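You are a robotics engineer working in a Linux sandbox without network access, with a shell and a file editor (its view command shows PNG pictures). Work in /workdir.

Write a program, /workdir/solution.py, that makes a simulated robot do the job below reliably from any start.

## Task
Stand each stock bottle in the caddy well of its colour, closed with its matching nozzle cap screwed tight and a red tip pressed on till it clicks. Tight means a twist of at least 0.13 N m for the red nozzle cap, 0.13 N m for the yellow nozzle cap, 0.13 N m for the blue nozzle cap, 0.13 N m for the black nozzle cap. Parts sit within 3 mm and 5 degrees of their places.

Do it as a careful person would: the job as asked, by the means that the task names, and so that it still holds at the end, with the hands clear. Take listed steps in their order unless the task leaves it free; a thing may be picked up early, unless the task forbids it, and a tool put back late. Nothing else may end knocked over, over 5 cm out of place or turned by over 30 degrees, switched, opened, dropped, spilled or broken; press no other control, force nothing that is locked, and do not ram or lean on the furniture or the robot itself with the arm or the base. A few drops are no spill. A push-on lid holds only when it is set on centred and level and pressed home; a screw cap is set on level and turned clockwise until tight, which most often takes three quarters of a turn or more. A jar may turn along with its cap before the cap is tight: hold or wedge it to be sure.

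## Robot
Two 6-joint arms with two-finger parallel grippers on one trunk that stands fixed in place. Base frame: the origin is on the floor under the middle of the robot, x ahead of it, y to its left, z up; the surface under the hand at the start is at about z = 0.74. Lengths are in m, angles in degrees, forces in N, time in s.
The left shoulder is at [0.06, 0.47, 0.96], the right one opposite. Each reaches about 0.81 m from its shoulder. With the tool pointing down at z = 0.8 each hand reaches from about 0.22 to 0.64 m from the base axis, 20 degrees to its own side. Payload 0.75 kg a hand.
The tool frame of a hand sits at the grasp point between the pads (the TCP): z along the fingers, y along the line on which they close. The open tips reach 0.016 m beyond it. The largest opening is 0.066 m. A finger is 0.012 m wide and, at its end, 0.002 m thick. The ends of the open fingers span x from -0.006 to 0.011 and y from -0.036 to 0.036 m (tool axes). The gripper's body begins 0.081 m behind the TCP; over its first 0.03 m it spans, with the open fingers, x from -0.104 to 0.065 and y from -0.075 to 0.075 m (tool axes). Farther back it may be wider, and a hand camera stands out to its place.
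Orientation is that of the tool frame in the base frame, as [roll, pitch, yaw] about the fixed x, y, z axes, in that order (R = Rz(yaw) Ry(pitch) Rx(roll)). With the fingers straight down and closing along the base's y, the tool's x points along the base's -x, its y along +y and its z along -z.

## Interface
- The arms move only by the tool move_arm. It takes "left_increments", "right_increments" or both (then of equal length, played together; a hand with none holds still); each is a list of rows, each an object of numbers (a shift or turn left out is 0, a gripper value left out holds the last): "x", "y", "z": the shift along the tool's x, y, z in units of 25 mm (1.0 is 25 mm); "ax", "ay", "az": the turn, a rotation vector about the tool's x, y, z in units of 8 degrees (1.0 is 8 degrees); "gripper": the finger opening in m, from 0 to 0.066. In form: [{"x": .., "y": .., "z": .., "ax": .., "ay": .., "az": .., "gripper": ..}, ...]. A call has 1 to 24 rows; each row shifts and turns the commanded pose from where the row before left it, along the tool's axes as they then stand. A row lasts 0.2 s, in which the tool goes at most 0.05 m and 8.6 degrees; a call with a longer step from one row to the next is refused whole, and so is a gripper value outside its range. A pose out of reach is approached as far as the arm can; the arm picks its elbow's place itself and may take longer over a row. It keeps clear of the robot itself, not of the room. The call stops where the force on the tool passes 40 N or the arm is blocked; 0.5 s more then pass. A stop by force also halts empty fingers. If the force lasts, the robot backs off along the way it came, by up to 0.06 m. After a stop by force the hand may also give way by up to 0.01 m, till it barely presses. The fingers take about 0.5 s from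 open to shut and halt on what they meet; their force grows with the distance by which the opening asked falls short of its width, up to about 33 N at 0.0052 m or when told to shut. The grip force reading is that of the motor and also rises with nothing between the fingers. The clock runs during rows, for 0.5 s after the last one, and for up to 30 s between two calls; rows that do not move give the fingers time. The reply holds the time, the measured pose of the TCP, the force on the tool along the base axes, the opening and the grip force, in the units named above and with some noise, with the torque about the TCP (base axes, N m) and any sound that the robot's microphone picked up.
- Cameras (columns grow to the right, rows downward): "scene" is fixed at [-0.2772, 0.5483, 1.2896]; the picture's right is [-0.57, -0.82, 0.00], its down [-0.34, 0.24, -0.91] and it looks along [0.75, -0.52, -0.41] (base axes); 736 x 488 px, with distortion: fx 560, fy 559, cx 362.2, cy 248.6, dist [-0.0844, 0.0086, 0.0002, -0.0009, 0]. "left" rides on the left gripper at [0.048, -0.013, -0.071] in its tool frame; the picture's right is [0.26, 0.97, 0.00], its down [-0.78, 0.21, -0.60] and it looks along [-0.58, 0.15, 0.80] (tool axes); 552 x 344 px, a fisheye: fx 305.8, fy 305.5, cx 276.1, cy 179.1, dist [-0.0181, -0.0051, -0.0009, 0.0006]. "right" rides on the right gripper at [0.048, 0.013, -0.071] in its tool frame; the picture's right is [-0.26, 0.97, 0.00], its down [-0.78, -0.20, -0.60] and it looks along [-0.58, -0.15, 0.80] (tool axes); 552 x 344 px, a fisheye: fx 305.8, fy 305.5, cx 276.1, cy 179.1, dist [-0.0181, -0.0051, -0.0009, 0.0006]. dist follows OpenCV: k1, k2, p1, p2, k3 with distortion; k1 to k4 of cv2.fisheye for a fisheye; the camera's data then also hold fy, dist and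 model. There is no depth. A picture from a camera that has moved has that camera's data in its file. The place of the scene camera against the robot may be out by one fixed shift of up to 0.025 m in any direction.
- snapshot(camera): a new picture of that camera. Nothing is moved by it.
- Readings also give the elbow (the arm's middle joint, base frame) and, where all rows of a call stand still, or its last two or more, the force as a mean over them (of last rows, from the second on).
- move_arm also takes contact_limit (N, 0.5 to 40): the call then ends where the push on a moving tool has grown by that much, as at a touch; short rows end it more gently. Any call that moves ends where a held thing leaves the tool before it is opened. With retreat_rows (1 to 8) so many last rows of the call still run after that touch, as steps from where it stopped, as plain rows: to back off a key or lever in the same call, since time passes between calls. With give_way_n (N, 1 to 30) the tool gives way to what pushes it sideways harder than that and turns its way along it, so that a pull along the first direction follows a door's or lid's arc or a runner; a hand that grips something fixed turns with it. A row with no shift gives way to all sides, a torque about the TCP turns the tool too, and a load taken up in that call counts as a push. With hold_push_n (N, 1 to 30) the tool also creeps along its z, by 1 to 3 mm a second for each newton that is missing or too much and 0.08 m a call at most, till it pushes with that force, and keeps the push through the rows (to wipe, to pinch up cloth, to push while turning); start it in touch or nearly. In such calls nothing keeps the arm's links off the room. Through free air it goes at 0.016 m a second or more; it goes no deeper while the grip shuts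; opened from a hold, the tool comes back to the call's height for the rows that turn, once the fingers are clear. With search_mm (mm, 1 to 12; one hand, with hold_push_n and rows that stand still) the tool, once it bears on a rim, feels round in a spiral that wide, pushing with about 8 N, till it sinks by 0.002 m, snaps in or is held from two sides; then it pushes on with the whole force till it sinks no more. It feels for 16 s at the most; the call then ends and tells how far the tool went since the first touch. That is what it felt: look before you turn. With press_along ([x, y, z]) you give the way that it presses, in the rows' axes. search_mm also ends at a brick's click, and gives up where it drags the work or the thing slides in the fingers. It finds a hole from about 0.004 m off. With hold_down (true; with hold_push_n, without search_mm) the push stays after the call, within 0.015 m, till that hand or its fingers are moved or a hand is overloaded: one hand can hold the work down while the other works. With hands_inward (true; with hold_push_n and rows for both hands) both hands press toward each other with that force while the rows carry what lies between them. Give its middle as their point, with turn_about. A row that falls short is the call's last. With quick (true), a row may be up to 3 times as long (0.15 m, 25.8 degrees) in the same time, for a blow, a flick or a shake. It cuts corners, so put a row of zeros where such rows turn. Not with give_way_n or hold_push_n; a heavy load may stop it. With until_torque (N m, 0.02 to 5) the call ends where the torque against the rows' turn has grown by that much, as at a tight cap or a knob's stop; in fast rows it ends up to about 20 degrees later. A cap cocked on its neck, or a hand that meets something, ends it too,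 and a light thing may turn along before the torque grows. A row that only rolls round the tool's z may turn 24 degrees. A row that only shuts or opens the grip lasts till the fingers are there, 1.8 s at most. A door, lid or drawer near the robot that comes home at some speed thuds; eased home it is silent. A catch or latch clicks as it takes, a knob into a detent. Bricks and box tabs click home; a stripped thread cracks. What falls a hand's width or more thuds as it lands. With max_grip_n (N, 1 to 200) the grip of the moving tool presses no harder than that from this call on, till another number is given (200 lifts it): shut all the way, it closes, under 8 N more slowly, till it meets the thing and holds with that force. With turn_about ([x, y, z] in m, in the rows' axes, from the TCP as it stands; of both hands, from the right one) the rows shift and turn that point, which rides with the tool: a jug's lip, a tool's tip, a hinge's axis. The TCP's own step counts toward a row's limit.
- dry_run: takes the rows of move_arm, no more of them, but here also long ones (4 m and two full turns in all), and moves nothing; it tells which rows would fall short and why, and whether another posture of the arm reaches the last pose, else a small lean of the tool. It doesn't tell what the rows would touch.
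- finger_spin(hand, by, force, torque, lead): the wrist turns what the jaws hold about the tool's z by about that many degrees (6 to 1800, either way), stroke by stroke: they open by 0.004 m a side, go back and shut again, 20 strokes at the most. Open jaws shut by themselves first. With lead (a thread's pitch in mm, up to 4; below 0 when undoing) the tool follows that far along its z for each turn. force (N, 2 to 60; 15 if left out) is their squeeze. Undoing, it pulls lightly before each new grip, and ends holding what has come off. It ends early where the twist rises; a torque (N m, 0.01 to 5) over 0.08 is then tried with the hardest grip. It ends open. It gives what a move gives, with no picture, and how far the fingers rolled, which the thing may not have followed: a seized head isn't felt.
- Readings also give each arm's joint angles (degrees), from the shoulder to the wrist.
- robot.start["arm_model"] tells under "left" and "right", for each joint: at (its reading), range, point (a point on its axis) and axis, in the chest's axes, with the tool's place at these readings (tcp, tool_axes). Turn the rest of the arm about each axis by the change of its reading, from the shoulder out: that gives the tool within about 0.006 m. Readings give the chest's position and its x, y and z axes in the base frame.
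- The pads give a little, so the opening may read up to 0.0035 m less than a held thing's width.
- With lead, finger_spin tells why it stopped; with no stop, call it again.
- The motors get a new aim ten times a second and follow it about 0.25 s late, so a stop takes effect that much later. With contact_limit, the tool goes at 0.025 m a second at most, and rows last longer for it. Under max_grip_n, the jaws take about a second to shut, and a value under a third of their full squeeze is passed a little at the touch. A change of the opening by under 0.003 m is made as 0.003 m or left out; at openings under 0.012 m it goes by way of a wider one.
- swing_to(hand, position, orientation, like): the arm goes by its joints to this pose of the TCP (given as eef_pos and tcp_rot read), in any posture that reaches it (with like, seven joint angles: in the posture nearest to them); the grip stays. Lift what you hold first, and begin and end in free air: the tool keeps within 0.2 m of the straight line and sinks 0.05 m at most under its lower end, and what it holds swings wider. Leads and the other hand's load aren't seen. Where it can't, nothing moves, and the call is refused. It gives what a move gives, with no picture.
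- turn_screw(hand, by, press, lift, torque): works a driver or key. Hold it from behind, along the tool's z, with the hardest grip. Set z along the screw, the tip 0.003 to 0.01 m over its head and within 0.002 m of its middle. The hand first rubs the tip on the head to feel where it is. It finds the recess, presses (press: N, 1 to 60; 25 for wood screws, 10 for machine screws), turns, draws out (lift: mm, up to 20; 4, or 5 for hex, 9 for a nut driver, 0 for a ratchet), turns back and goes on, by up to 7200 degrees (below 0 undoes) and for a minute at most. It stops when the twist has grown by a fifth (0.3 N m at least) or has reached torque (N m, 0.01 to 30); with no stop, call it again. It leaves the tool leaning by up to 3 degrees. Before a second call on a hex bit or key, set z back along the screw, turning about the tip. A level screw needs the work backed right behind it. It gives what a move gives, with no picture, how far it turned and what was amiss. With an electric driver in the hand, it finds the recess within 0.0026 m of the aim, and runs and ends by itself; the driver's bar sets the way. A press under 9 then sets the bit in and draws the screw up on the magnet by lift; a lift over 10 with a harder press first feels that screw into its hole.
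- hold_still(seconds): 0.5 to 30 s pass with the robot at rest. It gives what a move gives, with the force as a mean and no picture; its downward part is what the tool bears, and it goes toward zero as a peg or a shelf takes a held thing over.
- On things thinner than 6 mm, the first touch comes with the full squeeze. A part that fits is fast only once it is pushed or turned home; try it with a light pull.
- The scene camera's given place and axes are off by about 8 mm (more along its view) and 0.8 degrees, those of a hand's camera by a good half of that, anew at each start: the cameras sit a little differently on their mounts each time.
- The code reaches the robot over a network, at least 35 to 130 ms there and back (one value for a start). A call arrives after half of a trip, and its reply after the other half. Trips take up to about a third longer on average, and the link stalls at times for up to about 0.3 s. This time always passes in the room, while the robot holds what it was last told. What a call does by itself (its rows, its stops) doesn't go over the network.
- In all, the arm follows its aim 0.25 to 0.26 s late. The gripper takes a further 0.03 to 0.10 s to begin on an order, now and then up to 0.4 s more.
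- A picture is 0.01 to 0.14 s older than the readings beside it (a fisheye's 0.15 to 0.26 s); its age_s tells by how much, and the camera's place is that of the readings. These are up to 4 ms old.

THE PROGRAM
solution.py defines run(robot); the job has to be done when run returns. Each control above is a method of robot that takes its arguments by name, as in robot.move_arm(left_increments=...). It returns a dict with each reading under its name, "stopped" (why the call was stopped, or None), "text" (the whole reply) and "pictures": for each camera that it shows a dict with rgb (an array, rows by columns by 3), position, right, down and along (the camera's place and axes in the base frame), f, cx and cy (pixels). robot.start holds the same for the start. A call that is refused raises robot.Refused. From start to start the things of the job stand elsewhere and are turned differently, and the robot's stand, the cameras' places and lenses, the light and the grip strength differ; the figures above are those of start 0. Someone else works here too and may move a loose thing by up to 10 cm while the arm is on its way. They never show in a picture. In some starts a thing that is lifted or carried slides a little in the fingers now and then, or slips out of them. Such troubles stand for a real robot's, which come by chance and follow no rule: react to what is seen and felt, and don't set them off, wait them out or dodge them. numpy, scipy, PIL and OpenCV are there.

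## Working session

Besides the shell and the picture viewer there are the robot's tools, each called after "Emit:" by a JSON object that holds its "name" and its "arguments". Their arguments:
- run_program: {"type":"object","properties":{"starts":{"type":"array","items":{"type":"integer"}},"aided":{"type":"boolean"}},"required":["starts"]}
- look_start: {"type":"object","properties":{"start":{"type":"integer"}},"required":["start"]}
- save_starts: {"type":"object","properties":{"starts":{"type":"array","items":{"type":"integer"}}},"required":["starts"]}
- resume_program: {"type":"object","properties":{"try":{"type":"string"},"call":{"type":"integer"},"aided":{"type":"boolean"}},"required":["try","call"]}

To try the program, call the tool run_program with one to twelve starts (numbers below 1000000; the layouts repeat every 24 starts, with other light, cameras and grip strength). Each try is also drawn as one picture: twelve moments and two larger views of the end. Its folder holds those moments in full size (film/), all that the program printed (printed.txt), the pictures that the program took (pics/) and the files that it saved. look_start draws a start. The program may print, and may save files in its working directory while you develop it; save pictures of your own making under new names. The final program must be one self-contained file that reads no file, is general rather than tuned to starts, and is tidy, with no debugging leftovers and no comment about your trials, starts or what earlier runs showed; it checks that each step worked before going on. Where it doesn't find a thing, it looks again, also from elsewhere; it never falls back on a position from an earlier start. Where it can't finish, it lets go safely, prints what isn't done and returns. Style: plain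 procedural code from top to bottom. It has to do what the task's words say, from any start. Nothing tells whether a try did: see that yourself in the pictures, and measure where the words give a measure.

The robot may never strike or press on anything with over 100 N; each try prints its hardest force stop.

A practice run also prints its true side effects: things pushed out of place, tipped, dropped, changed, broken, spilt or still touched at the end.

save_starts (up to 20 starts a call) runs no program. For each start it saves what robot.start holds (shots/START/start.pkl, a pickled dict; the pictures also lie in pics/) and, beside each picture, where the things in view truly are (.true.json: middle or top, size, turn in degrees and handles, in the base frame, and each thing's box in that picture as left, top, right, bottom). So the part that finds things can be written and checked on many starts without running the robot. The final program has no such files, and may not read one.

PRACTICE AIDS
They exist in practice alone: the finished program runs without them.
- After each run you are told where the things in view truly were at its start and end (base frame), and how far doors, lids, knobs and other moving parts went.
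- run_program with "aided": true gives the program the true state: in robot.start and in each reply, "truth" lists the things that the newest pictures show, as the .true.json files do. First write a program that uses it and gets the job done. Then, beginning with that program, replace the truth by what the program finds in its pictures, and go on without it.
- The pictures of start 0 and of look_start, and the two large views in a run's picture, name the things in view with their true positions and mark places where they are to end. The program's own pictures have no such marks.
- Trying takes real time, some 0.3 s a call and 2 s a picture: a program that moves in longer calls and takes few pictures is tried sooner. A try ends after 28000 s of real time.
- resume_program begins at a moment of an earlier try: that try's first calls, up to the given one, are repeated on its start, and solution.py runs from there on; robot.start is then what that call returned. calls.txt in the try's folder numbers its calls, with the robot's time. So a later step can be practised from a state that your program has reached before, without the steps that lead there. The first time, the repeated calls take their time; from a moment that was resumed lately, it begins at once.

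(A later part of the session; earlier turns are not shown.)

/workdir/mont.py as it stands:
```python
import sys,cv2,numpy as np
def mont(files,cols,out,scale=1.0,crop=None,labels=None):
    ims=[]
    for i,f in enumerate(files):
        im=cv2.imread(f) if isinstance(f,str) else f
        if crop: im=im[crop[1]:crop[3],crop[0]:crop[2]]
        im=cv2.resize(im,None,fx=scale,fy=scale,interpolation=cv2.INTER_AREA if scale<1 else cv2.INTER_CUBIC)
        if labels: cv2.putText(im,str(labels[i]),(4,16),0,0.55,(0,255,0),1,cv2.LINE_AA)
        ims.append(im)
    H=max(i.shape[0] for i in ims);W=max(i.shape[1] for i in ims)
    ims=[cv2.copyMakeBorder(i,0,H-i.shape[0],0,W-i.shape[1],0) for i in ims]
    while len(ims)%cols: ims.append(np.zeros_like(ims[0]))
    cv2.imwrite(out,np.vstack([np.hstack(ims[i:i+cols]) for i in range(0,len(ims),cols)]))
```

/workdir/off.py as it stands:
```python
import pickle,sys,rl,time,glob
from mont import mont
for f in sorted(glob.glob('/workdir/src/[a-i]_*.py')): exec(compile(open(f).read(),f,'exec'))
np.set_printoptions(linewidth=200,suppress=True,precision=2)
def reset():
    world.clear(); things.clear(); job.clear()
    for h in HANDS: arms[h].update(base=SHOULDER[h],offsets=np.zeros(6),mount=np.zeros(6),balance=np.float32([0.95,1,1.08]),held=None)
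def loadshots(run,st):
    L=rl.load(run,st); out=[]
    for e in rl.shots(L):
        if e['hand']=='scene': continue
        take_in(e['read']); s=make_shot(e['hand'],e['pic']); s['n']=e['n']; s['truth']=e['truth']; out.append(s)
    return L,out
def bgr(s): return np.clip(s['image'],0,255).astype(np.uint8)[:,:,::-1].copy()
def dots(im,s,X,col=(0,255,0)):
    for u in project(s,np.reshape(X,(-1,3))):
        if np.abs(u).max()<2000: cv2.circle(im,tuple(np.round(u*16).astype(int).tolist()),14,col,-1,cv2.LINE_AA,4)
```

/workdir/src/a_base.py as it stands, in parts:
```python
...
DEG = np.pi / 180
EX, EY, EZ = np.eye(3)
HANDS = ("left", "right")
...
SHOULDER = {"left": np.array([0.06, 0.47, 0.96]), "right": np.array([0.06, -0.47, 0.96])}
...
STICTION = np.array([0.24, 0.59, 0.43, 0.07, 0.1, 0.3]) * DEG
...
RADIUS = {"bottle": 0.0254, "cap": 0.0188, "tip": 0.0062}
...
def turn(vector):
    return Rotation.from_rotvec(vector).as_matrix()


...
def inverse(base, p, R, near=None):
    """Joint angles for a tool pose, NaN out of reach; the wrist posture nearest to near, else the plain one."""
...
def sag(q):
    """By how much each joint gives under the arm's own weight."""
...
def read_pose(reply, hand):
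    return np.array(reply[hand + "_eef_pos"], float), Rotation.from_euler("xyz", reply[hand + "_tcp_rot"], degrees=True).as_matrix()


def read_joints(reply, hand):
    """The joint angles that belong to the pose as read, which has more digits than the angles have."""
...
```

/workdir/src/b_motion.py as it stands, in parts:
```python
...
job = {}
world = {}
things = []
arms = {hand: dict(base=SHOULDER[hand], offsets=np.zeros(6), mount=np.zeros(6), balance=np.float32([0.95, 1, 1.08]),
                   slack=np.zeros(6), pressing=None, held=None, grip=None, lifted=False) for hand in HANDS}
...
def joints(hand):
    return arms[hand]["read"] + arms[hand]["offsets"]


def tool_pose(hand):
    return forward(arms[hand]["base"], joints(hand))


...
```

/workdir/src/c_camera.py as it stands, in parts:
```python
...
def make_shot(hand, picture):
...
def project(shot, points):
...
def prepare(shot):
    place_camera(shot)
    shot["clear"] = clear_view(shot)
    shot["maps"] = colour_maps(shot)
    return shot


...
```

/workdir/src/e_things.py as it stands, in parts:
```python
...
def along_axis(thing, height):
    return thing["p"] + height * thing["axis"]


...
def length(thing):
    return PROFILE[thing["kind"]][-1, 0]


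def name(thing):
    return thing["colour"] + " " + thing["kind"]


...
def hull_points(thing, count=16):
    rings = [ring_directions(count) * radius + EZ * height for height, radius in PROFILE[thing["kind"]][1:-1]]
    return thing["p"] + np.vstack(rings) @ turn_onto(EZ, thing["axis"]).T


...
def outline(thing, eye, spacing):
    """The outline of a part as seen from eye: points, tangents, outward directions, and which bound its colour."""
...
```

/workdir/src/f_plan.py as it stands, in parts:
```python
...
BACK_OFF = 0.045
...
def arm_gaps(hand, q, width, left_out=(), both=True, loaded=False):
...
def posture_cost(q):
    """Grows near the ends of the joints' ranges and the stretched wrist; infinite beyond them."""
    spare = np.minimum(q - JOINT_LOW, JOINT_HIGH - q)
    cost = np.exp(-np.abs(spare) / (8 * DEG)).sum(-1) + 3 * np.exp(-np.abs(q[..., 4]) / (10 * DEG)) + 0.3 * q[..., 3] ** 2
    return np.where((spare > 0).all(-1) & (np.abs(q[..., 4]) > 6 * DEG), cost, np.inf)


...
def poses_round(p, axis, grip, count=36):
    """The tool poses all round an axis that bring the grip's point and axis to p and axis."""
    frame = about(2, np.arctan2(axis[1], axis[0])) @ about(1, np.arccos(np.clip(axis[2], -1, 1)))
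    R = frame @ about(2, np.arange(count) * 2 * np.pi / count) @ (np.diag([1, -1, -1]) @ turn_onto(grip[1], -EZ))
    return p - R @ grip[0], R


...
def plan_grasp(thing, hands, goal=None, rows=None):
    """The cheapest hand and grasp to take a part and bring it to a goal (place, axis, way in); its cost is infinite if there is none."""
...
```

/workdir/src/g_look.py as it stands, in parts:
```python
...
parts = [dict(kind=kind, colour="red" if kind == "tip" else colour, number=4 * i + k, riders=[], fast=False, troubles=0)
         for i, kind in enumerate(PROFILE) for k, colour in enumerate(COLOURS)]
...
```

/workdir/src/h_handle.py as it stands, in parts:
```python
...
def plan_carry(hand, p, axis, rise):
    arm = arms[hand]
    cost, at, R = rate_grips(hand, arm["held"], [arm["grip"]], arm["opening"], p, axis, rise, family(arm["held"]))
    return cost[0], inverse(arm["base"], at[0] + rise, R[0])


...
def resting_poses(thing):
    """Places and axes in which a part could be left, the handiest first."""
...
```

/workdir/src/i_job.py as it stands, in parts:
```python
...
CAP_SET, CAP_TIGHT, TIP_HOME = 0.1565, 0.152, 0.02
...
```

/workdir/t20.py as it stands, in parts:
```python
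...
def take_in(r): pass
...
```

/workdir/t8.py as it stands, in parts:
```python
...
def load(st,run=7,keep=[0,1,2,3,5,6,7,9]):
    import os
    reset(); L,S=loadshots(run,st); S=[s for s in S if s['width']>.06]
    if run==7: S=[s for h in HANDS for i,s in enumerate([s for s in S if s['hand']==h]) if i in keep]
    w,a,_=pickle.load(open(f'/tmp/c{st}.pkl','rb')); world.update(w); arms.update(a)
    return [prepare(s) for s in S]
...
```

```bash
cd /workdir; cat > dv.py <<'EOF'
from off import *
def restore(b):
    a,t,c,d,e=pickle.loads(b); parts[:]=a; things[:]=t; arms.update(c); world.clear(); world.update(d); job['gone']=e
class Run:
    def __init__(s,run,st):
        s.L=rl.load(run,st,decode=False); s.by={e[0]:e for e in s.L if not e[1].startswith('note')}
        s.fits=[e for e in s.L if e[1]=='note:fit']; s.states=[e for e in s.L if e[1]=='note:state']
    def reading(s,n):
        while 'left_eef_pos' not in s.by[n][3]: n-=1
        return s.by[n][3]
    def shot(s,n):
        (h,p),=s.by[n][3]['pictures'].items(); p=dict(p,rgb=cv2.imdecode(p['rgb'],1)[:,:,::-1].copy())
        keep={k:dict(v) for k,v in arms.items()}
        for a in arms.values(): a['held']=None
        take_in(s.reading(n)); x=prepare(make_shot(h,p)); x['n']=n; x['truth']=s.by[n][3].get('truth')
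        for k in keep: arms[k].update(keep[k])
        return x
    def state(s,n,fn=None):
        e=[e for e in s.states if e[0]<=n and (fn is None or e[2]['fn']==fn)][-1]; restore(e[2]['state']); take_in(s.reading(e[0])); return e
def crop(s,fs,n=400,zoom=.6,mask=False):
    if isinstance(fs,dict): fs=[fs]
    u=project(s,np.vstack([hull_points(f) for f in fs])); c=(u.min(0)+u.max(0))/2; h=max((u.max(0)-u.min(0)).max()*zoom,20); k=n/2/h
    im=bgr(s)
    if mask: im=(im*(0.6+0.4*s['clear'][...,None])).astype(np.uint8)
    im=cv2.warpAffine(im,np.array([[k,0,n/2-k*c[0]],[0,k,n/2-k*c[1]]]),(n,n),flags=cv2.INTER_CUBIC)
    for f in fs:
        for p in project(s,outline(f,s['at'],RADIUS[f['kind']]/6)[0]): cv2.circle(im,tuple(np.round((p-c)*k+n/2).astype(int).tolist()),1,(0,255,0),-1)
    return im
def tr(s,kind=None):
    return [(t['name'],np.round(np.array(t.get('centre',t.get('top')))*1000,1).tolist(),t.get('tilt')) for t in s['truth'] or [] if kind is None or kind in t['name']]
EOF
cat > /tmp/a.py <<'EOF'
from dv import *
r=Run(16,111); ims=[]
for n,ns in ((533,(526,531)),(631,(624,629))):
    F=[e for e in r.fits if e[0]==n]; restore(F[-1][2]['state'])
    cap=F[0][2]['after']; tip=F[2][2]['after']
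    print('cap',cap['p']*1000,along_axis(cap,length(cap)/2)*1000,'tip',along_axis(tip,.01)*1000,tip['axis'])
    for k in ns:
        s=r.shot(k); print(k,[t for t in tr(s) if t[1][2]>900]); ims.append(crop(s,[cap,tip],500,.8,True))
mont(ims,2,'v/a.png',1)
EOF
PYTHONPATH=. python3 /tmp/a.py
```

```text
Traceback (most recent call last):
  File "/tmp/a.py", line 1, in <module>
    from dv import *
  File "/workdir/dv.py", line 1, in <module>
    from off import *
  File "/workdir/off.py", line 1, in <module>
    import pickle,sys,rl,time,glob
  File "/workdir/rl.py", line 1, in <module>
    import pickle,glob,cv2,numpy as np
ModuleNotFoundError: No module named 'cv2'
```

View /workdir/v/a.png

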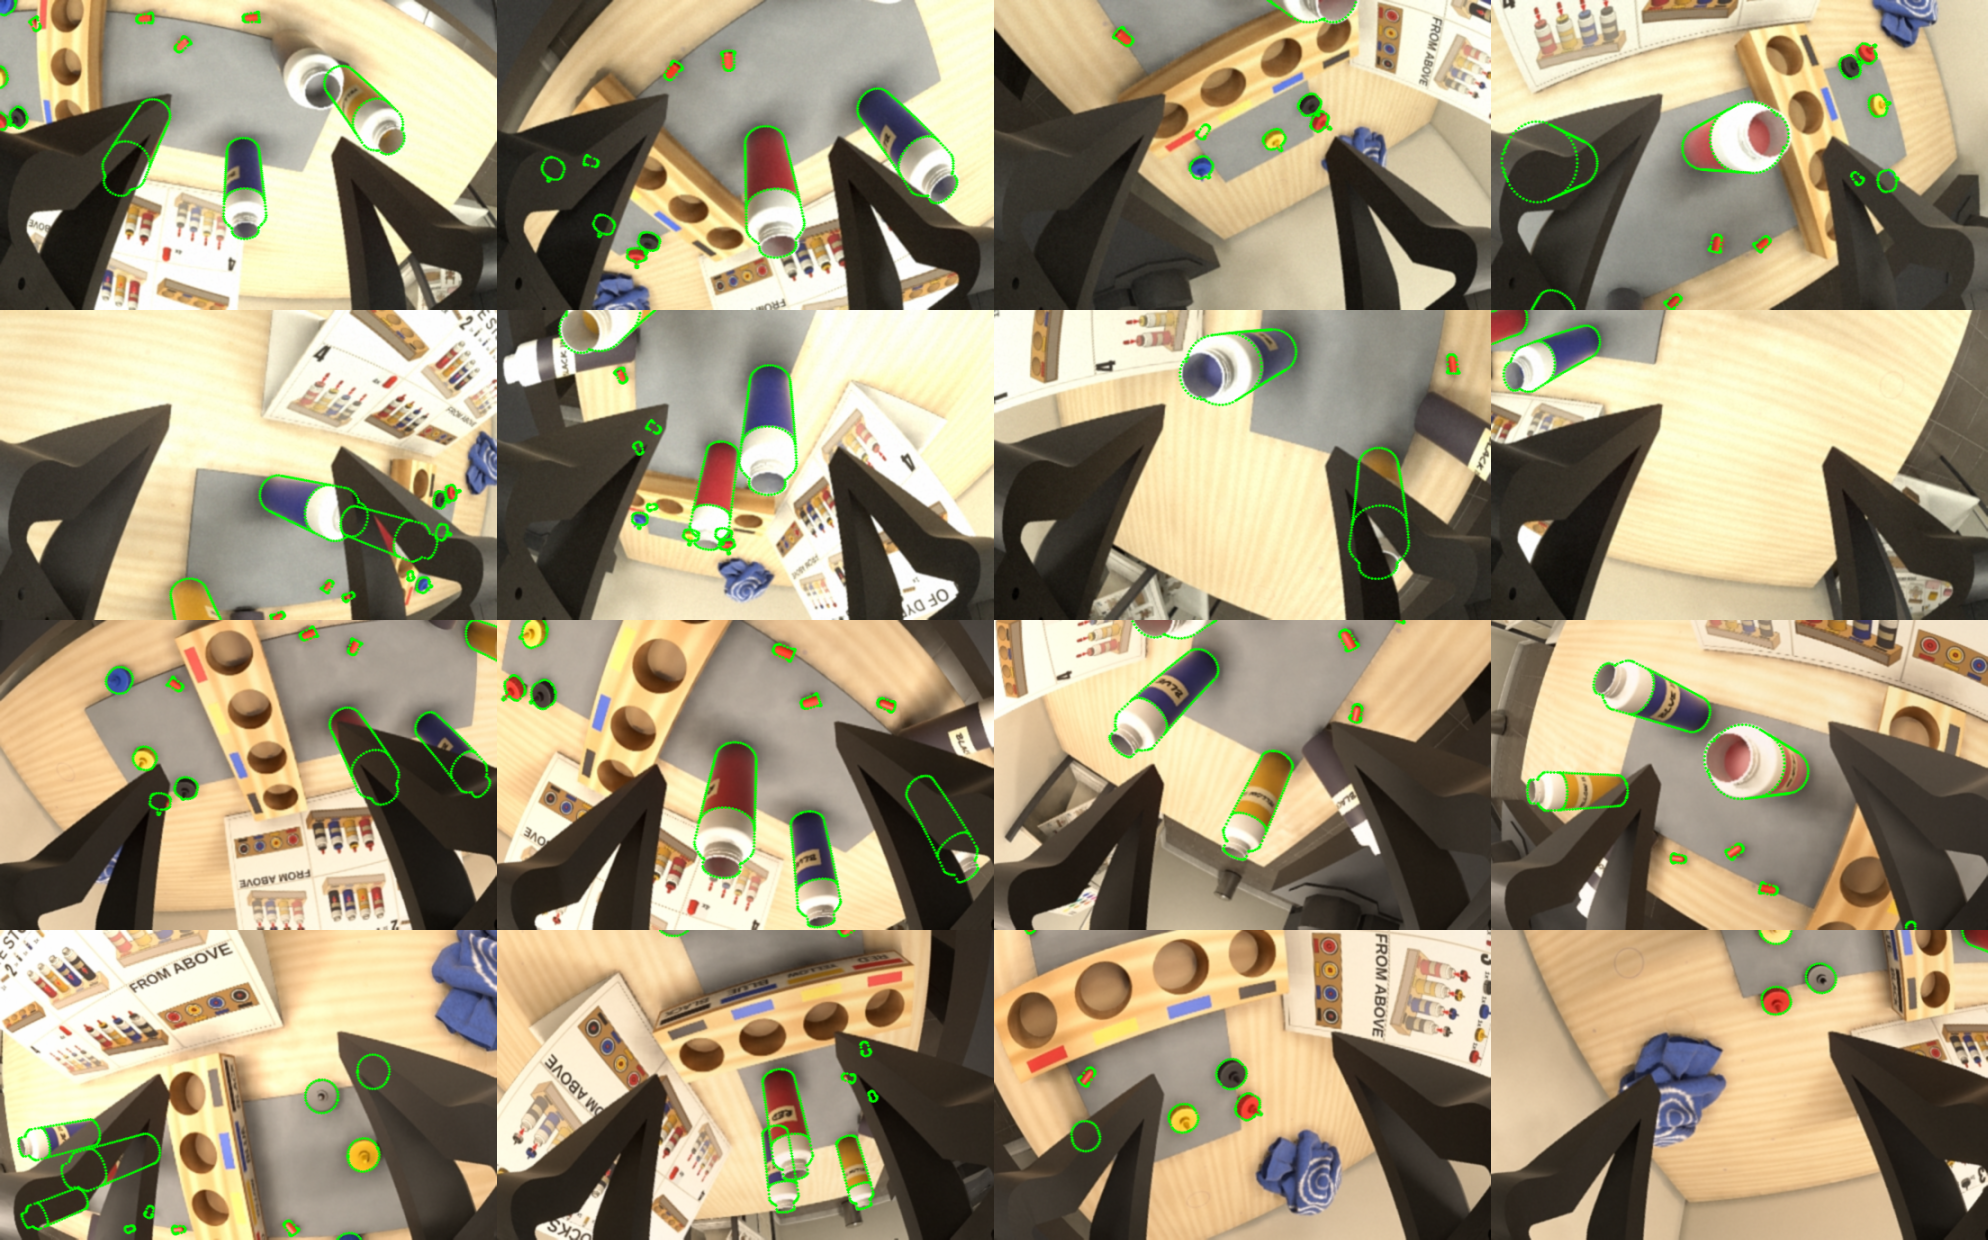

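```bash
cd /workdir; echo $PYTHONPATH; cat > py <<'EOF'
#!/bin/bash
cd /workdir; OMP_NUM_THREADS=1 PYTHONPATH=/workdir:$PYTHONPATH python3 "$@"
EOF
chmod +x py; ./py /tmp/a.py
```

```text
cap [ 315.03 -155.3   891.99] [ 315.03 -155.3   908.74] tip [ 312.93 -160.38  947.32] [-0.02  0.03  1.  ]
526 [('red nozzle cap', [309.0, -158.0, 908.0], 0), ('red nozzle tip', [309.0, -160.0, 946.0], 1), ('red nozzle tip', [501.0, -32.0, 938.0], 0), ('black nozzle cap', [501.0, -183.0, 925.0], 0), ('red nozzle tip', [501.0, -183.0, 938.0], 0)]
531 [('red nozzle cap', [309.0, -158.0, 908.0], 0), ('red nozzle tip', [309.0, -161.0, 945.0], 1), ('red nozzle tip', [501.0, -32.0, 938.0], 0), ('black nozzle cap', [501.0, -183.0, 925.0], 0), ('red nozzle tip', [501.0, -183.0, 938.0], 0)]
cap [ 315.2  -155.31  891.99] [ 315.2  -155.32  908.74] tip [ 313.31 -157.17  950.49] [-0.02  0.03  1.  ]
624 [('red nozzle cap', [309.0, -158.0, 908.0], 0), ('red nozzle tip', [309.0, -157.0, 949.0], 1), ('yellow nozzle cap', [501.0, -32.0, 925.0], 0), ('red nozzle tip', [501.0, -32.0, 938.0], 0), ('black nozzle cap', [501.0, -183.0, 925.0], 0), ('red nozzle tip', [501.0, -183.0, 938.0], 0)]
629 [('red nozzle cap', [309.0, -158.0, 908.0], 0), ('red nozzle tip', [309.0, -157.0, 948.0], 0), ('red nozzle tip', [501.0, -32.0, 938.0], 0), ('black nozzle cap', [501.0, -183.0, 925.0], 0), ('red nozzle tip', [501.0, -183.0, 938.0], 0)]
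```

View /workdir/v/a.png

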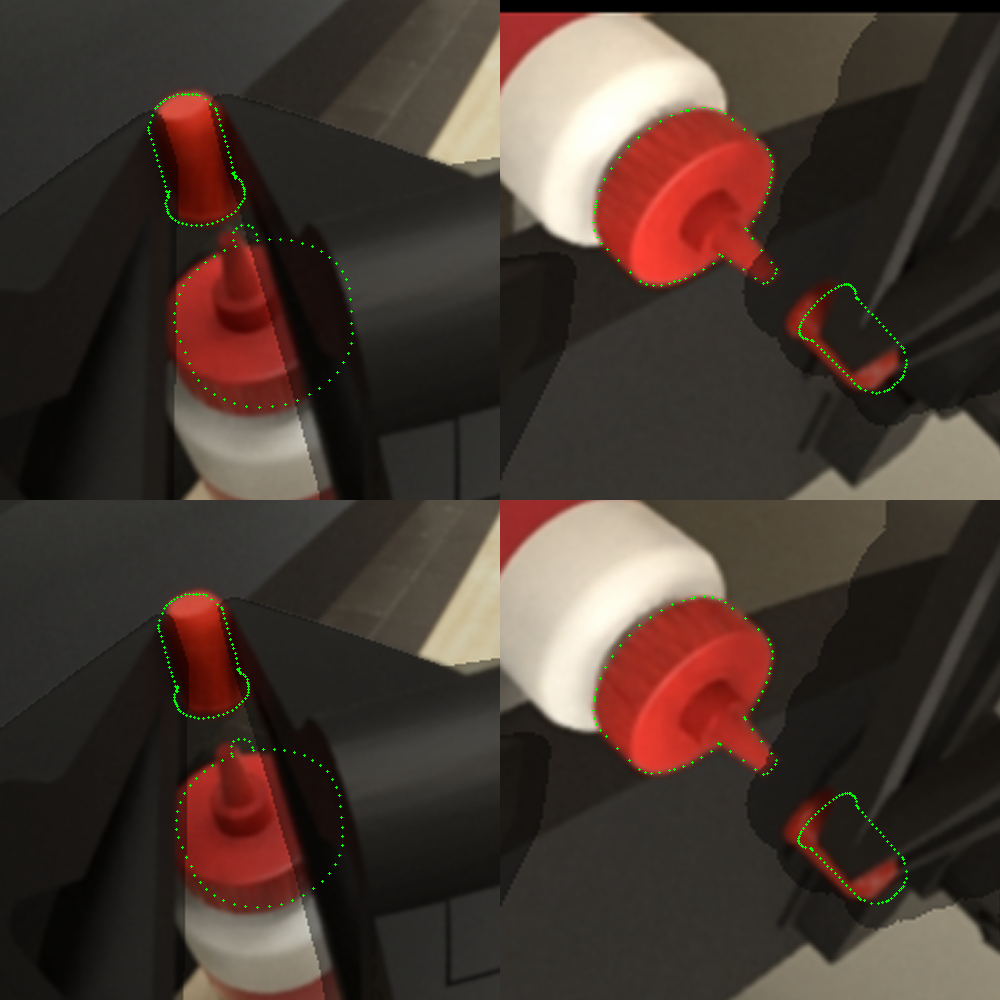

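```bash
cd /workdir; cat > /tmp/a.py <<'EOF'
from dv import *
r=Run(16,101); r.state(115,'lay_aside')
thing=arms['right']['held']; print(name(thing),arms['right']['grip'],arms['right']['opening'])
P=resting_poses(thing); print(len(P))
for p,a in P[:32]: print(p*1000,plan_carry('right',p,a,.03*EZ)[0],end=' | ')
p,a=P[0]; at,R=poses_round(p,a,arms['right']['grip']); q=inverse(arms['right']['base'],at,R)
print(); print(posture_cost(q)); print(arm_gaps('right',q[::6],.054,[thing])*1000)
r=Run(16,96); r.state(727,'grasp'); 
tip=parts[10]; b=parts[0]; goal=along_axis(b['riders'][0][0],TIP_HOME),EZ,.024*EZ
pl=plan_grasp(tip,HANDS,goal); print(pl['cost'],pl['hand'],pl['grasp'],pl['p'])
take_in(r.reading(729))
g=inverse(arms['left']['base'],pl['p']-BACK_OFF*pl['R'][:,2],pl['R']); print(g/DEG,joints('left')/DEG)
print(arm_gaps('left',np.array([joints('left'),g]),arms['left']['width'])*1000)
print([(name(t),np.round(t['p']*1000)) for t in things])
print(tr(Run(16,96).shot(332),'tip'),[ (e[0],[t['centre'] for t in e[3]['truth'] if 'tip' in t['name']]) for e in r.L if e[1]=='snapshot' and e[0] in (339,343,367,371)])
EOF
./py /tmp/a.py
```

```text
blue cap (array([0.  , 0.  , 0.02]), array([ 0.,  0., -1.])) 0.054
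32
[390. -80. 749.] inf | [300.  55. 740.] inf | [ 330. -215.  740.] inf | [ 390. -140.  749.] inf | [ 390. -215.  749.] inf | [330.  10. 740.] inf | [ 300. -170.  740.] inf | [ 300. -260.  740.] inf | [405.  40. 749.] inf | [420. -35. 749.] inf | [300. 145. 740.] inf | [ 450. -230.  749.] inf | [ 300. -320.  740.] inf | [390. 145. 749.] inf | [ 315. -380.  740.] inf | [465. 205. 749.] inf | [300. 205. 740.] inf | [ 360. -410.  740.] inf | [ 420. -410.  740.] inf | [300. 295. 740.] inf | [ 510. -395.  740.] inf | [ 495. -260.  749.] inf | [ 315. -440.  740.] inf | [510. 175. 749.] inf | [ 585. -365.  740.] inf | [ 525. -305.  749.] inf | [ 390. -455.  740.] inf | [ 465. -440.  740.] inf | [330. 340. 740.] inf | [ 390. -365.  740.] inf | [ 555. -425.  740.] inf | [ 345. -485.  740.] inf | 
[0.09 0.1  0.16 0.36 1.07  inf 1.07 0.36 0.16 0.1  0.09 0.08 0.08 0.08 0.08 0.09 0.09 0.09 0.09 0.09 0.09 0.09 0.09 0.09 0.09 0.09 0.09 0.09 0.09 0.09 0.09 0.09 0.09 0.08 0.08 0.08]
[[153.04  99.05   8.47  -0.53  25.01 270.35 271.18 -29.31 199.04 150.04 159.44 149.24  40.14 121.59 111.93  31.33  -4.39]
 [144.81  99.88   8.47  -0.53   5.32 284.57 284.92 -24.14 213.52 147.55 165.15 140.41  45.21 132.56 126.12  43.96 -18.19]
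 [143.6   99.56   8.47  -0.53   5.32 273.8  287.61  -4.16 212.89 144.34 145.3  130.29  25.69 134.35 123.95  54.77 -13.46]
 [116.15  98.91   8.47  -0.53  33.47 269.52 272.02 -11.31 199.97 149.2  157.82 146.78  40.87 122.13 112.92  32.2  -12.5 ]
 [142.8   98.6    8.47  -0.53   4.34 229.74 237.99 -23.99 171.83 159.77 166.41 140.24  45.93 124.14 124.58  43.35 -18.35]
 [144.02  98.94   8.47  -0.53   4.82 269.59 245.35  -5.83 166.84 159.54 168.39 150.39  26.4  131.84 120.01  54.04 -12.58]]
2.8502133252607402 left [  0.01 -85.     0.01   0.02   0.92] [0.36 0.08 0.77]
[-52.68  43.94  70.12   0.59  73.78   3.93] [-54.27  44.17 115.11  28.04 -65.83  -9.8 ]
[[228.    28.87  28.36  45.36  86.29   7.81 120.02 152.15 179.8   61.56 136.31 168.86 202.04 155.62  38.07 221.71 187.46 427.68]
 [175.59  98.38  54.7   45.7   61.84  41.42  28.07  34.23  86.46  45.27  31.88  36.96  91.31  45.25  34.65 104.17  49.78 396.93]]
[('red bottle', array([314., -64., 740.])), ('yellow bottle', array([502.,  26., 758.])), ('blue bottle', array([503., -49., 755.])), ('black bottle', array([ 502., -125.,  757.])), ('red cap', array([314., -64., 892.])), ('yellow cap', array([502.,  26., 910.])), ('blue cap', array([500., -50., 907.])), ('black cap', array([ 502., -124.,  909.])), ('red tip', array([502.,  27., 930.])), ('red tip', array([351.,  94., 756.])), ('red tip', array([ 502., -124.,  929.])), ('red tip', array([500., -51., 927.]))]
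[('red nozzle tip', [356.0, 83.0, 755.0], 90), ('red nozzle tip', [383.0, 11.0, 755.0], 93), ('red nozzle tip', [437.0, 190.0, 755.0], 93), ('red nozzle tip', [501.0, -129.0, 938.0], 0)] [(339, [[0.356, 0.083, 0.755], [0.383, 0.011, 0.755], [0.437, 0.19, 0.755], [0.501, -0.129, 0.938]]), (343, [[0.356, 0.083, 0.755], [0.383, 0.011, 0.755], [0.437, 0.19, 0.755], [0.501, -0.129, 0.938]]), (367, [[0.356, 0.083, 0.755], [0.383, 0.011, 0.755], [0.437, 0.19, 0.755], [0.501, -0.129, 0.938]]), (371, [[0.356, 0.083, 0.755], [0.383, 0.011, 0.755], [0.437, 0.19, 0.755], [0.501, -0.129, 0.938]])]
```

```bash
cd /workdir; sed -n '/^5[0-9][0-9] /,$p' runs/016_start96/trace.txt | sed -n '/close_bottle red/,/see_neck/p' | cut -c1-150; cat > /tmp/a.py <<'EOF'
from dv import *
r=Run(16,101); r.state(109); a=r.shot(109); b=r.shot(84)
r=Run(16,96); r.state(640); 
print([t['centre'] for t in r.L[0][3]['truth'] if 'tip' in t['name']])
S=[e[0] for e in r.L if e[1]=='snapshot' and 620<e[0]<660]; print(S)
mont([bgr(a),bgr(b)]+[bgr(r.shot(n)) for n in S]+[bgr(r.shot(332))],3,'v/a.png',1)
for n in S: print(n,tr(r.shot(n),'red stock'))
EOF
./py /tmp/a.py
```

```text
623 1118 . close_bottle red bottle0
623 1118 .. bring_to_station red bottle0
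623 1118 ... grasp red bottle0
628 1130 ....  fit red bottle [628] d [0.8 1.2 0.1] 0.1 m0.94 a0.78 c0.69
633 1137 ....  shut left [ 70. -85.   6.  65.] cost 1.5 e [-3.5  0.8 -8.4] F[ 2.2  0.  -0.1] o46.9   33.1
634 1139 ... set_down left
639 1154 ....  fit red bottle [639] d [ 1.  -0.5 -2.3] 0.5 m0.88 a0.76 c0.56
644 1159 ....  near e [-0.9 -0.  -0.9] 0.3 F[ 1.7 -3.2 -5. ] o46.9  
645 1161 ....  bear (0.5, 1.5, 1.5) e [-0.9  0.6  0.2] 0.4 F[-0.4 -0.7  3.4] o46.9  
645 1161 .... let_go left
647 1165 .. grasp red bottle0
651 1168 ...  fit red bottle [651] d [-1.2  0.4 -0.1] 0.1 m0.95 a0.79 c0.62
658 1176 ...  shut left [ 90. -85.   4.  65.] cost 0.5 e [-1.8  0.1 -1.2] F[ 0.4 -3.   0. ] o49.6   33.0
658 1176 .. see_neck red bottle0
[[0.356, 0.083, 0.755], [0.383, 0.011, 0.755], [0.39, 0.117, 0.755], [0.46, -0.202, 0.755]]
[623, 628, 639, 651]
623 [('red stock bottle', [617.0, 413.0, 766.0], 90)]
628 [('red stock bottle', [617.0, 413.0, 766.0], 90)]
639 [('red stock bottle', [311.0, -66.0, 850.0], 1)]
651 [('red stock bottle', [313.0, -68.0, 821.0], 0)]
```

View /workdir/v/a.png

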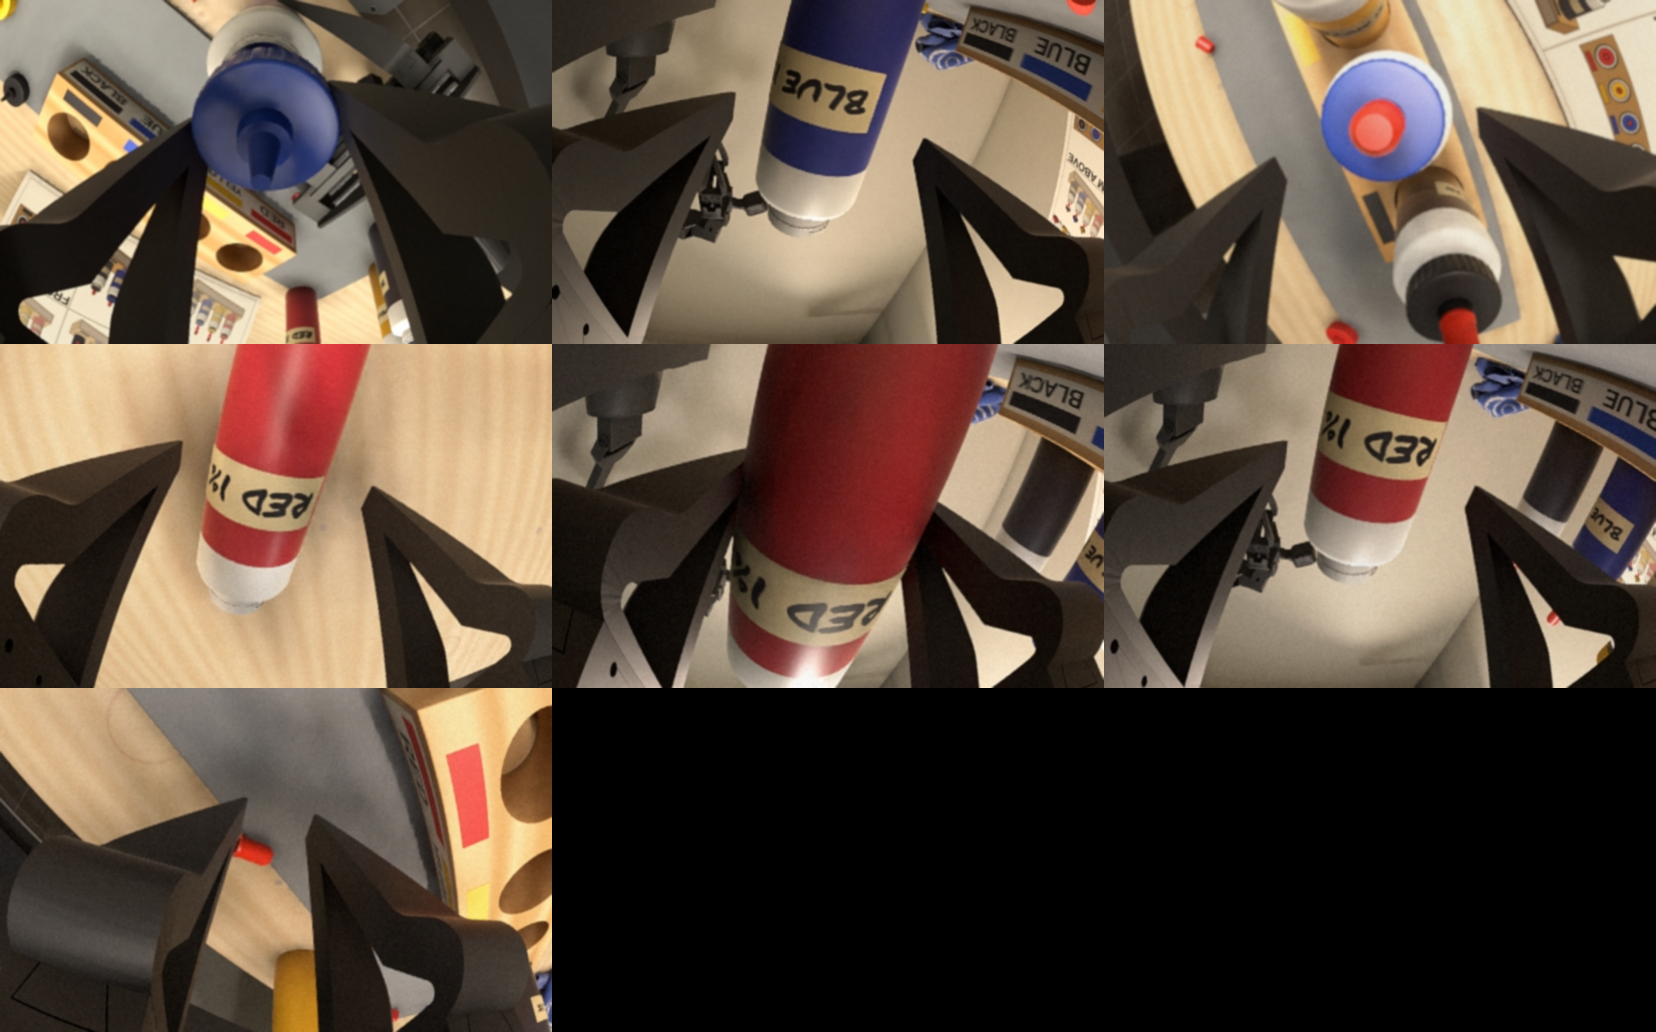

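```bash
cd /workdir; cat > /tmp/a.py <<'EOF'
from dv import *
r=Run(16,96); r.state(623,'grasp')
for n in range(626,635):
    e=r.by[n]; 
    if 'left_eef_pos' not in e[3]: continue
    take_in(e[3]); print(n,e[1],len(e[2].get('left_increments',[])),tool_pose('left')[0]*1000,joints('left')/DEG,e[3]['left_contact_force'],e[3]['left_opening'],e[3]['stopped'])
print(r.by[633][3]['text'][:900])
EOF
./py /tmp/a.py
```

```text
626 move_arm 18 [614.93 410.98 815.45] [ -4.34  52.6   52.37  -4.96  76.88 -66.17] [-7.9, 0.0, 0.0] 0.0655 None
627 hold_still 0 [615.22 410.99 815.35] [ -4.37  52.65  52.29  -4.87  76.86 -66.22] [-8.2, 1.0, 0.9] 0.0655 None
629 move_arm 1 [617.03 413.27 805.95] [ -4.1   54.12  51.29  -4.94  76.73 -66.28] [-8.6, 0.6, 0.7] 0.0655 None
630 move_arm 9 [618.82 412.12 771.67] [ -4.32  56.92  52.57  -4.72  71.96 -66.02] [0.5, 0.2, 1.6] 0.0655 None
631 move_arm 2 [613.66 411.74 766.77] [ -4.42  56.92  53.58  -4.66  71.89 -66.03] [6.3, -0.6, -0.6] 0.0655 None
632 move_arm 2 [611.67 410.62 762.83] [ -4.45  56.94  54.36  -4.98  71.22 -65.78] [8.4, 0.9, -3.2] 0.0655 None
633 move_arm 1 [610.28 410.53 762.63] [ -4.47  56.83  54.65  -4.99  71.29 -65.68] [2.2, 0.0, -0.1] 0.0469 None
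634 move_arm 8 [606.42 410.   799.92] [ -4.48  53.34  54.08  -5.06  76.31 -66.01] [-0.3, 0.5, -4.3] 0.0469 None
t: 1137.0
left_eef_pos: [0.6102, 0.4083, 0.763]
left_tcp_rot: [179.9, -6.7, -116.7]
left_contact_force: [2.2, 0.0, -0.1]
left_mean force: [2.55, 0.06, -0.48]
left_torque: [-0.06, -0.08, -0.01]
left_opening: 0.0469
left_gripper_force: 33.1
left_joint angles: [4.2, 57.1, 0.0, 54.9, 6.6, 70.9, 65.2]
left_elbow: [0.3428, 0.449, 1.0729]
right_eef_pos: [0.2359, -0.4263, 1.0799]
right_tcp_rot: [-178.2, 0.2, 174.6]
right_contact_force: [0.9, 1.3, 0.7]
right_mean force: [1.18, 0.91, 0.74]
right_torque: [0.01, -0.01, -0.07]
right_opening: 0.065
right_gripper_force: 0.1
right_joint angles: [15.9, -33.3, 0.0, 116.4, -1.8, 97.4, 21.0]
right_elbow: [-0.05, -0.5009, 1.243]
left joints allow a turn about the tool's z of: [240.0, -110.0]
chest position: [0.0, -0.0001, 0.96]
chest axes: [[1.0, 0.0, 0.0], [0.0, 1.0, 0.0], [0.0, 0.0, 1.0]]
```

```bash
cd /workdir; cat >> dv.py <<'EOF'
def commanded(r,hand):
    """commanded joint angles after each call (valid until the first stop)"""
    p,R=read_pose(r.by[0][3],hand); out={}; q=read_joints(r.by[0][3],hand)
    for n in sorted(r.by):
        e=r.by[n]; rows=e[2].get(hand+'_increments')
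        if not rows: continue
        for w in rows:
            p=p+R@np.array([w.get(k,0) for k in 'xyz'])*.025; R=R@turn(np.array([w.get(k,0) for k in('ax','ay','az')])*8*DEG)
        rd=read_joints(e[3],hand)
        if e[3]['stopped']: p,R=read_pose(e[3],hand)
        out[n]=(inverse(SHOULDER[hand],p,R,rd),rd)
    return out
EOF
cat > /tmp/a.py <<'EOF'
from dv import *
r=Run(16,96); C=commanded(r,'left')
for n in range(624,646):
    if n in C: c,q=C[n]; print(n,c/DEG,q/DEG,(c+sag(q)-q)/DEG)
print(r.by[0][3]['arm_model']['left'])
EOF
./py /tmp/a.py
```

```text
625 [-14.68 -32.28 116.57  -1.69  96.57 -14.75] [-14.39 -32.61 115.95  -1.69  96.77 -14.2 ] [-0.29  0.54  1.2   0.   -0.17 -0.56]
626 [ -3.5   52.94  53.59  -6.05  75.25 -66.05] [ -4.06  52.82  52.58  -6.48  76.47 -65.68] [ 0.56  1.54  1.56  0.46 -1.22 -0.37]
629 [ -3.26  53.97  53.39  -5.92  74.41 -66.06] [ -3.82  54.34  51.5   -6.47  76.32 -65.8 ] [ 0.56  1.06  2.44  0.57 -1.92 -0.26]
630 [ -4.    56.94  55.52  -5.93  69.66 -65.2 ] [ -4.04  57.14  52.77  -6.25  71.56 -65.53] [ 0.04  1.23  3.29  0.34 -1.89  0.33]
631 [ -4.11  55.89  56.65  -6.07  69.55 -65.2 ] [ -4.14  57.14  53.78  -6.19  71.49 -65.55] [ 0.03  0.18  3.4   0.13 -1.94  0.34]
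632 [ -4.11  55.37  56.82  -6.27  69.55 -65.2 ] [ -4.17  57.16  54.57  -6.5   70.82 -65.29] [ 0.06 -0.36  2.78  0.25 -1.27  0.1 ]
633 [ -4.11  55.37  56.82  -6.27  69.55 -65.2 ] [ -4.18  57.05  54.85  -6.51  70.88 -65.19] [ 0.07 -0.25  2.5   0.25 -1.33 -0.  ]
634 [ -4.13  51.28  55.54  -6.12  74.66 -65.87] [ -4.2   53.56  54.28  -6.59  75.91 -65.52] [ 0.07 -0.87  1.8   0.49 -1.25 -0.34]
635 [-44.33  18.72  87.94  15.45  50.74 -40.54] [-44.2   18.73  86.68  15.43  52.21 -40.6 ] [-0.13  1.06  1.85 -0.17 -1.32  0.06]
636 [-57.25  36.36 106.37  27.4  -51.95 -16.57] [-56.83  35.99 106.51  29.24 -50.15 -16.88] [-0.42  1.5   0.29 -1.66 -1.47  0.31]
637 [-57.29  46.92 103.69  24.77 -58.89 -12.04] [-56.8   46.15 104.34  26.89 -57.28 -12.62] [-0.49  1.95 -0.29 -1.98 -1.28  0.58]
640 [-56.63  50.99 101.24  24.39 -61.35 -12.11] [-56.24  50.32 101.7   25.97 -59.56 -12.1 ] [-0.39  1.87 -0.11 -1.45 -1.45 -0.  ]
641 [-57.13  51.82 100.83  24.77 -62.03 -12.44] [-56.21  51.26 101.19  26.06 -60.31 -12.11] [-0.92  1.77 -0.02 -1.15 -1.38 -0.32]
642 [-57.47  50.78 101.63  25.07 -62.04 -12.73] [-56.64  51.19 101.28  26.22 -60.47 -12.21] [-0.83  0.79  0.69 -1.01 -1.24 -0.52]
643 [-57.04  50.65 101.87  25.22 -61.83 -12.73] [-56.59  51.27 101.23  26.74 -60.53 -12.79] [-0.46  0.58  0.98 -1.38 -0.97  0.06]
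644 [-57.05  50.46 102.15  24.86 -61.56 -12.36] [-56.6   51.25 101.5   26.38 -60.51 -12.63] [-0.44  0.41  0.99 -1.39 -0.71  0.27]
645 [-57.03  52.51 101.88  25.16 -61.25 -12.07] [-56.54  51.61 101.4   26.58 -60.32 -12.18] [-0.48  2.1   0.82 -1.29 -0.59  0.11]
{'at': [51.55, 15.1, 0.0, 73.6, -0.03, 92.63, 51.31], 'range': [[-175.0, 175.0], [-104.0, 70.0], [0.0, 0.0], [2.0, 178.0], [-175.0, 175.0], [-105.0, 126.0], [-175.0, 175.0]], 'point': [[0.06, 0.47, -0.048], [0.06, 0.47, 0.0], [0.06, 0.47, 0.0], [0.1443, 0.3638, 0.2741], [0.2687, 0.2072, 0.2787], [0.3308, 0.1289, 0.281], [0.3294, 0.1308, 0.1763]], 'axis': [[0.0, 0.0, -1.0], [0.7832, 0.6218, 0.0], [0.0, 0.0, 0.0], [0.7832, 0.6218, 0.0], [-0.6216, 0.783, -0.0228], [0.7832, 0.6218, 0.0006], [0.0139, -0.0184, 0.9997]], 'slides': [False, False, False, False, False, False, False], 'tcp': [0.3281, 0.1326, 0.0813], 'tool_axes': [[-0.9999, 0.0033, 0.0132], [0.0035, 0.9998, 0.0184], [-0.0131, 0.0184, -0.9997]]}
```

```bash
cd /workdir; cat > t22.py <<'EOF'
from dv import *
from scipy.optimize import least_squares
def data(r,hand):
    T=(np.zeros(3),np.eye(3)); out=[]; prev=read_joints(r.by[0][3],hand); prevT=T
    for n in sorted(r.by):
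        e=r.by[n]; rows=e[2].get(hand+'_increments')
        if not rows: continue
        if e[3]['stopped']: break
        Ts=[T]
        for w in rows:
            T=T[0]+T[1]@np.array([w.get(k,0) for k in 'xyz'])*.025, T[1]@turn(np.array([w.get(k,0) for k in('ax','ay','az')])*8*DEG); Ts.append(T)
        rd=read_joints(e[3],hand)
        out.append(dict(n=n,T=T,Ts=Ts,q=rd,dq=rd-prev,w=e[3][hand+'_opening'],rows=len(rows),F=e[3][hand+'_contact_force'])); prev=rd
    return out
def cmd(x,p0,R0,T,q,hand):
    R=R0@turn(x[3:]); return inverse(SHOULDER[hand],p0+x[:3]+R@T[0],R@T[1],q)
if __name__=='__main__':
    A=[]
    for st in (96,98,111):
      r=Run(16,st)
      for hand in HANDS:
        D=data(r,hand); p0,R0=read_pose(r.by[0][3],hand)
        touch=set()
        D=[d for d in D if (d['w']>.052 or d['w']>.014 and d['w']<.03) and d['rows']>1]
        def res(x): return np.nan_to_num(np.concatenate([(cmd(x,p0,R0,d['T'],d['q'],hand)+sag(d['q'])-d['q'])/(STICTION+.2*DEG) for d in D[:60]]))
        x=least_squares(res,np.zeros(6),loss='soft_l1').x; print(st,hand,len(D),x[:3]*1000,x[3:]/DEG)
        for d in D:
            c=[cmd(x,p0,R0,T,d['q'],hand) for T in d['Ts'][-4:]]
            A.append(np.array([c[-1]-d['q'],sag(d['q']),d['dq'],c[-1]-c[0],d['q'],0*d['q']+d['n']*DEG]).T/DEG)
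    pickle.dump(np.array(A),open('/tmp/lag.pkl','wb'))
EOF
./py t22.py; cat > /tmp/a.py <<'EOF'
import pickle,numpy as np
np.set_printoptions(linewidth=200,suppress=True,precision=2)
A=pickle.load(open('/tmp/lag.pkl','rb')); A=A[np.isfinite(A).all((1,2))]
for j in range(6):
    lag,sg,dq,dc,q,n=A[:,j].T
    ok=(np.abs(dq)>.5)&(np.sign(dq)==np.sign(dc))&(np.abs(dc)>.3); d=np.sign(dq)
    X=np.c_[np.ones(len(d)),-sg,d,d*np.abs(sg)][ok]; c=np.linalg.lstsq(X,lag[ok],rcond=None)[0]
    print(j,ok.sum(),c,'rms',np.std(lag[ok]-X@c),'sag range',sg.min(),sg.max(), 'early',np.std((lag[ok]-X@c)[n[ok]<200]))
EOF
./py /tmp/a.py
```

```text
96 left 122 [ 0.82 -1.27 10.12] [ 0.99 -1.12  0.16]
96 right 32 [ 0.39 -0.02  7.25] [-0.85 -0.69 -0.01]
98 left 98 [-0.02  0.57 10.23] [ 1.25 -0.51 -0.03]
98 right 30 [ 1.07 -0.04  7.99] [-1.1  -0.66  0.15]
111 left 105 [ 1.24  1.85 14.99] [ 1.9  -1.13 -0.3 ]
111 right 34 [1.2  1.04 8.08] [-0.69 -0.93 -0.16]
0 209 [-0.07  0.    0.28  0.  ] rms 0.438289303656763 sag range 0.0 0.0 early 0.34405183514038223
1 278 [0.   1.08 0.09 0.57] rms 0.4149983673381156 sag range 0.1965833692515252 1.4432234045401844 early 0.3693637352272127
2 256 [-0.53  0.07  0.26  0.43] rms 0.5357970169048073 sag range 0.2671758895562216 0.6201729457248293 early 0.4589801044943175
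3 206 [-0.16  0.57  0.07  0.34] rms 0.5507270977281669 sag range -0.598066778366635 0.6124605902056888 early 0.4059186912796765
4 288 [-0.03  0.84  0.1   0.17] rms 0.4343554298695534 sag range -0.19203848953946204 0.34451207418857466 early 0.28250086216612535
5 236 [ 0.01  1.11  0.27 -0.24] rms 0.5218205752112652 sag range -0.05591792536843335 0.054523828061287784 early 0.4554835433774083
```

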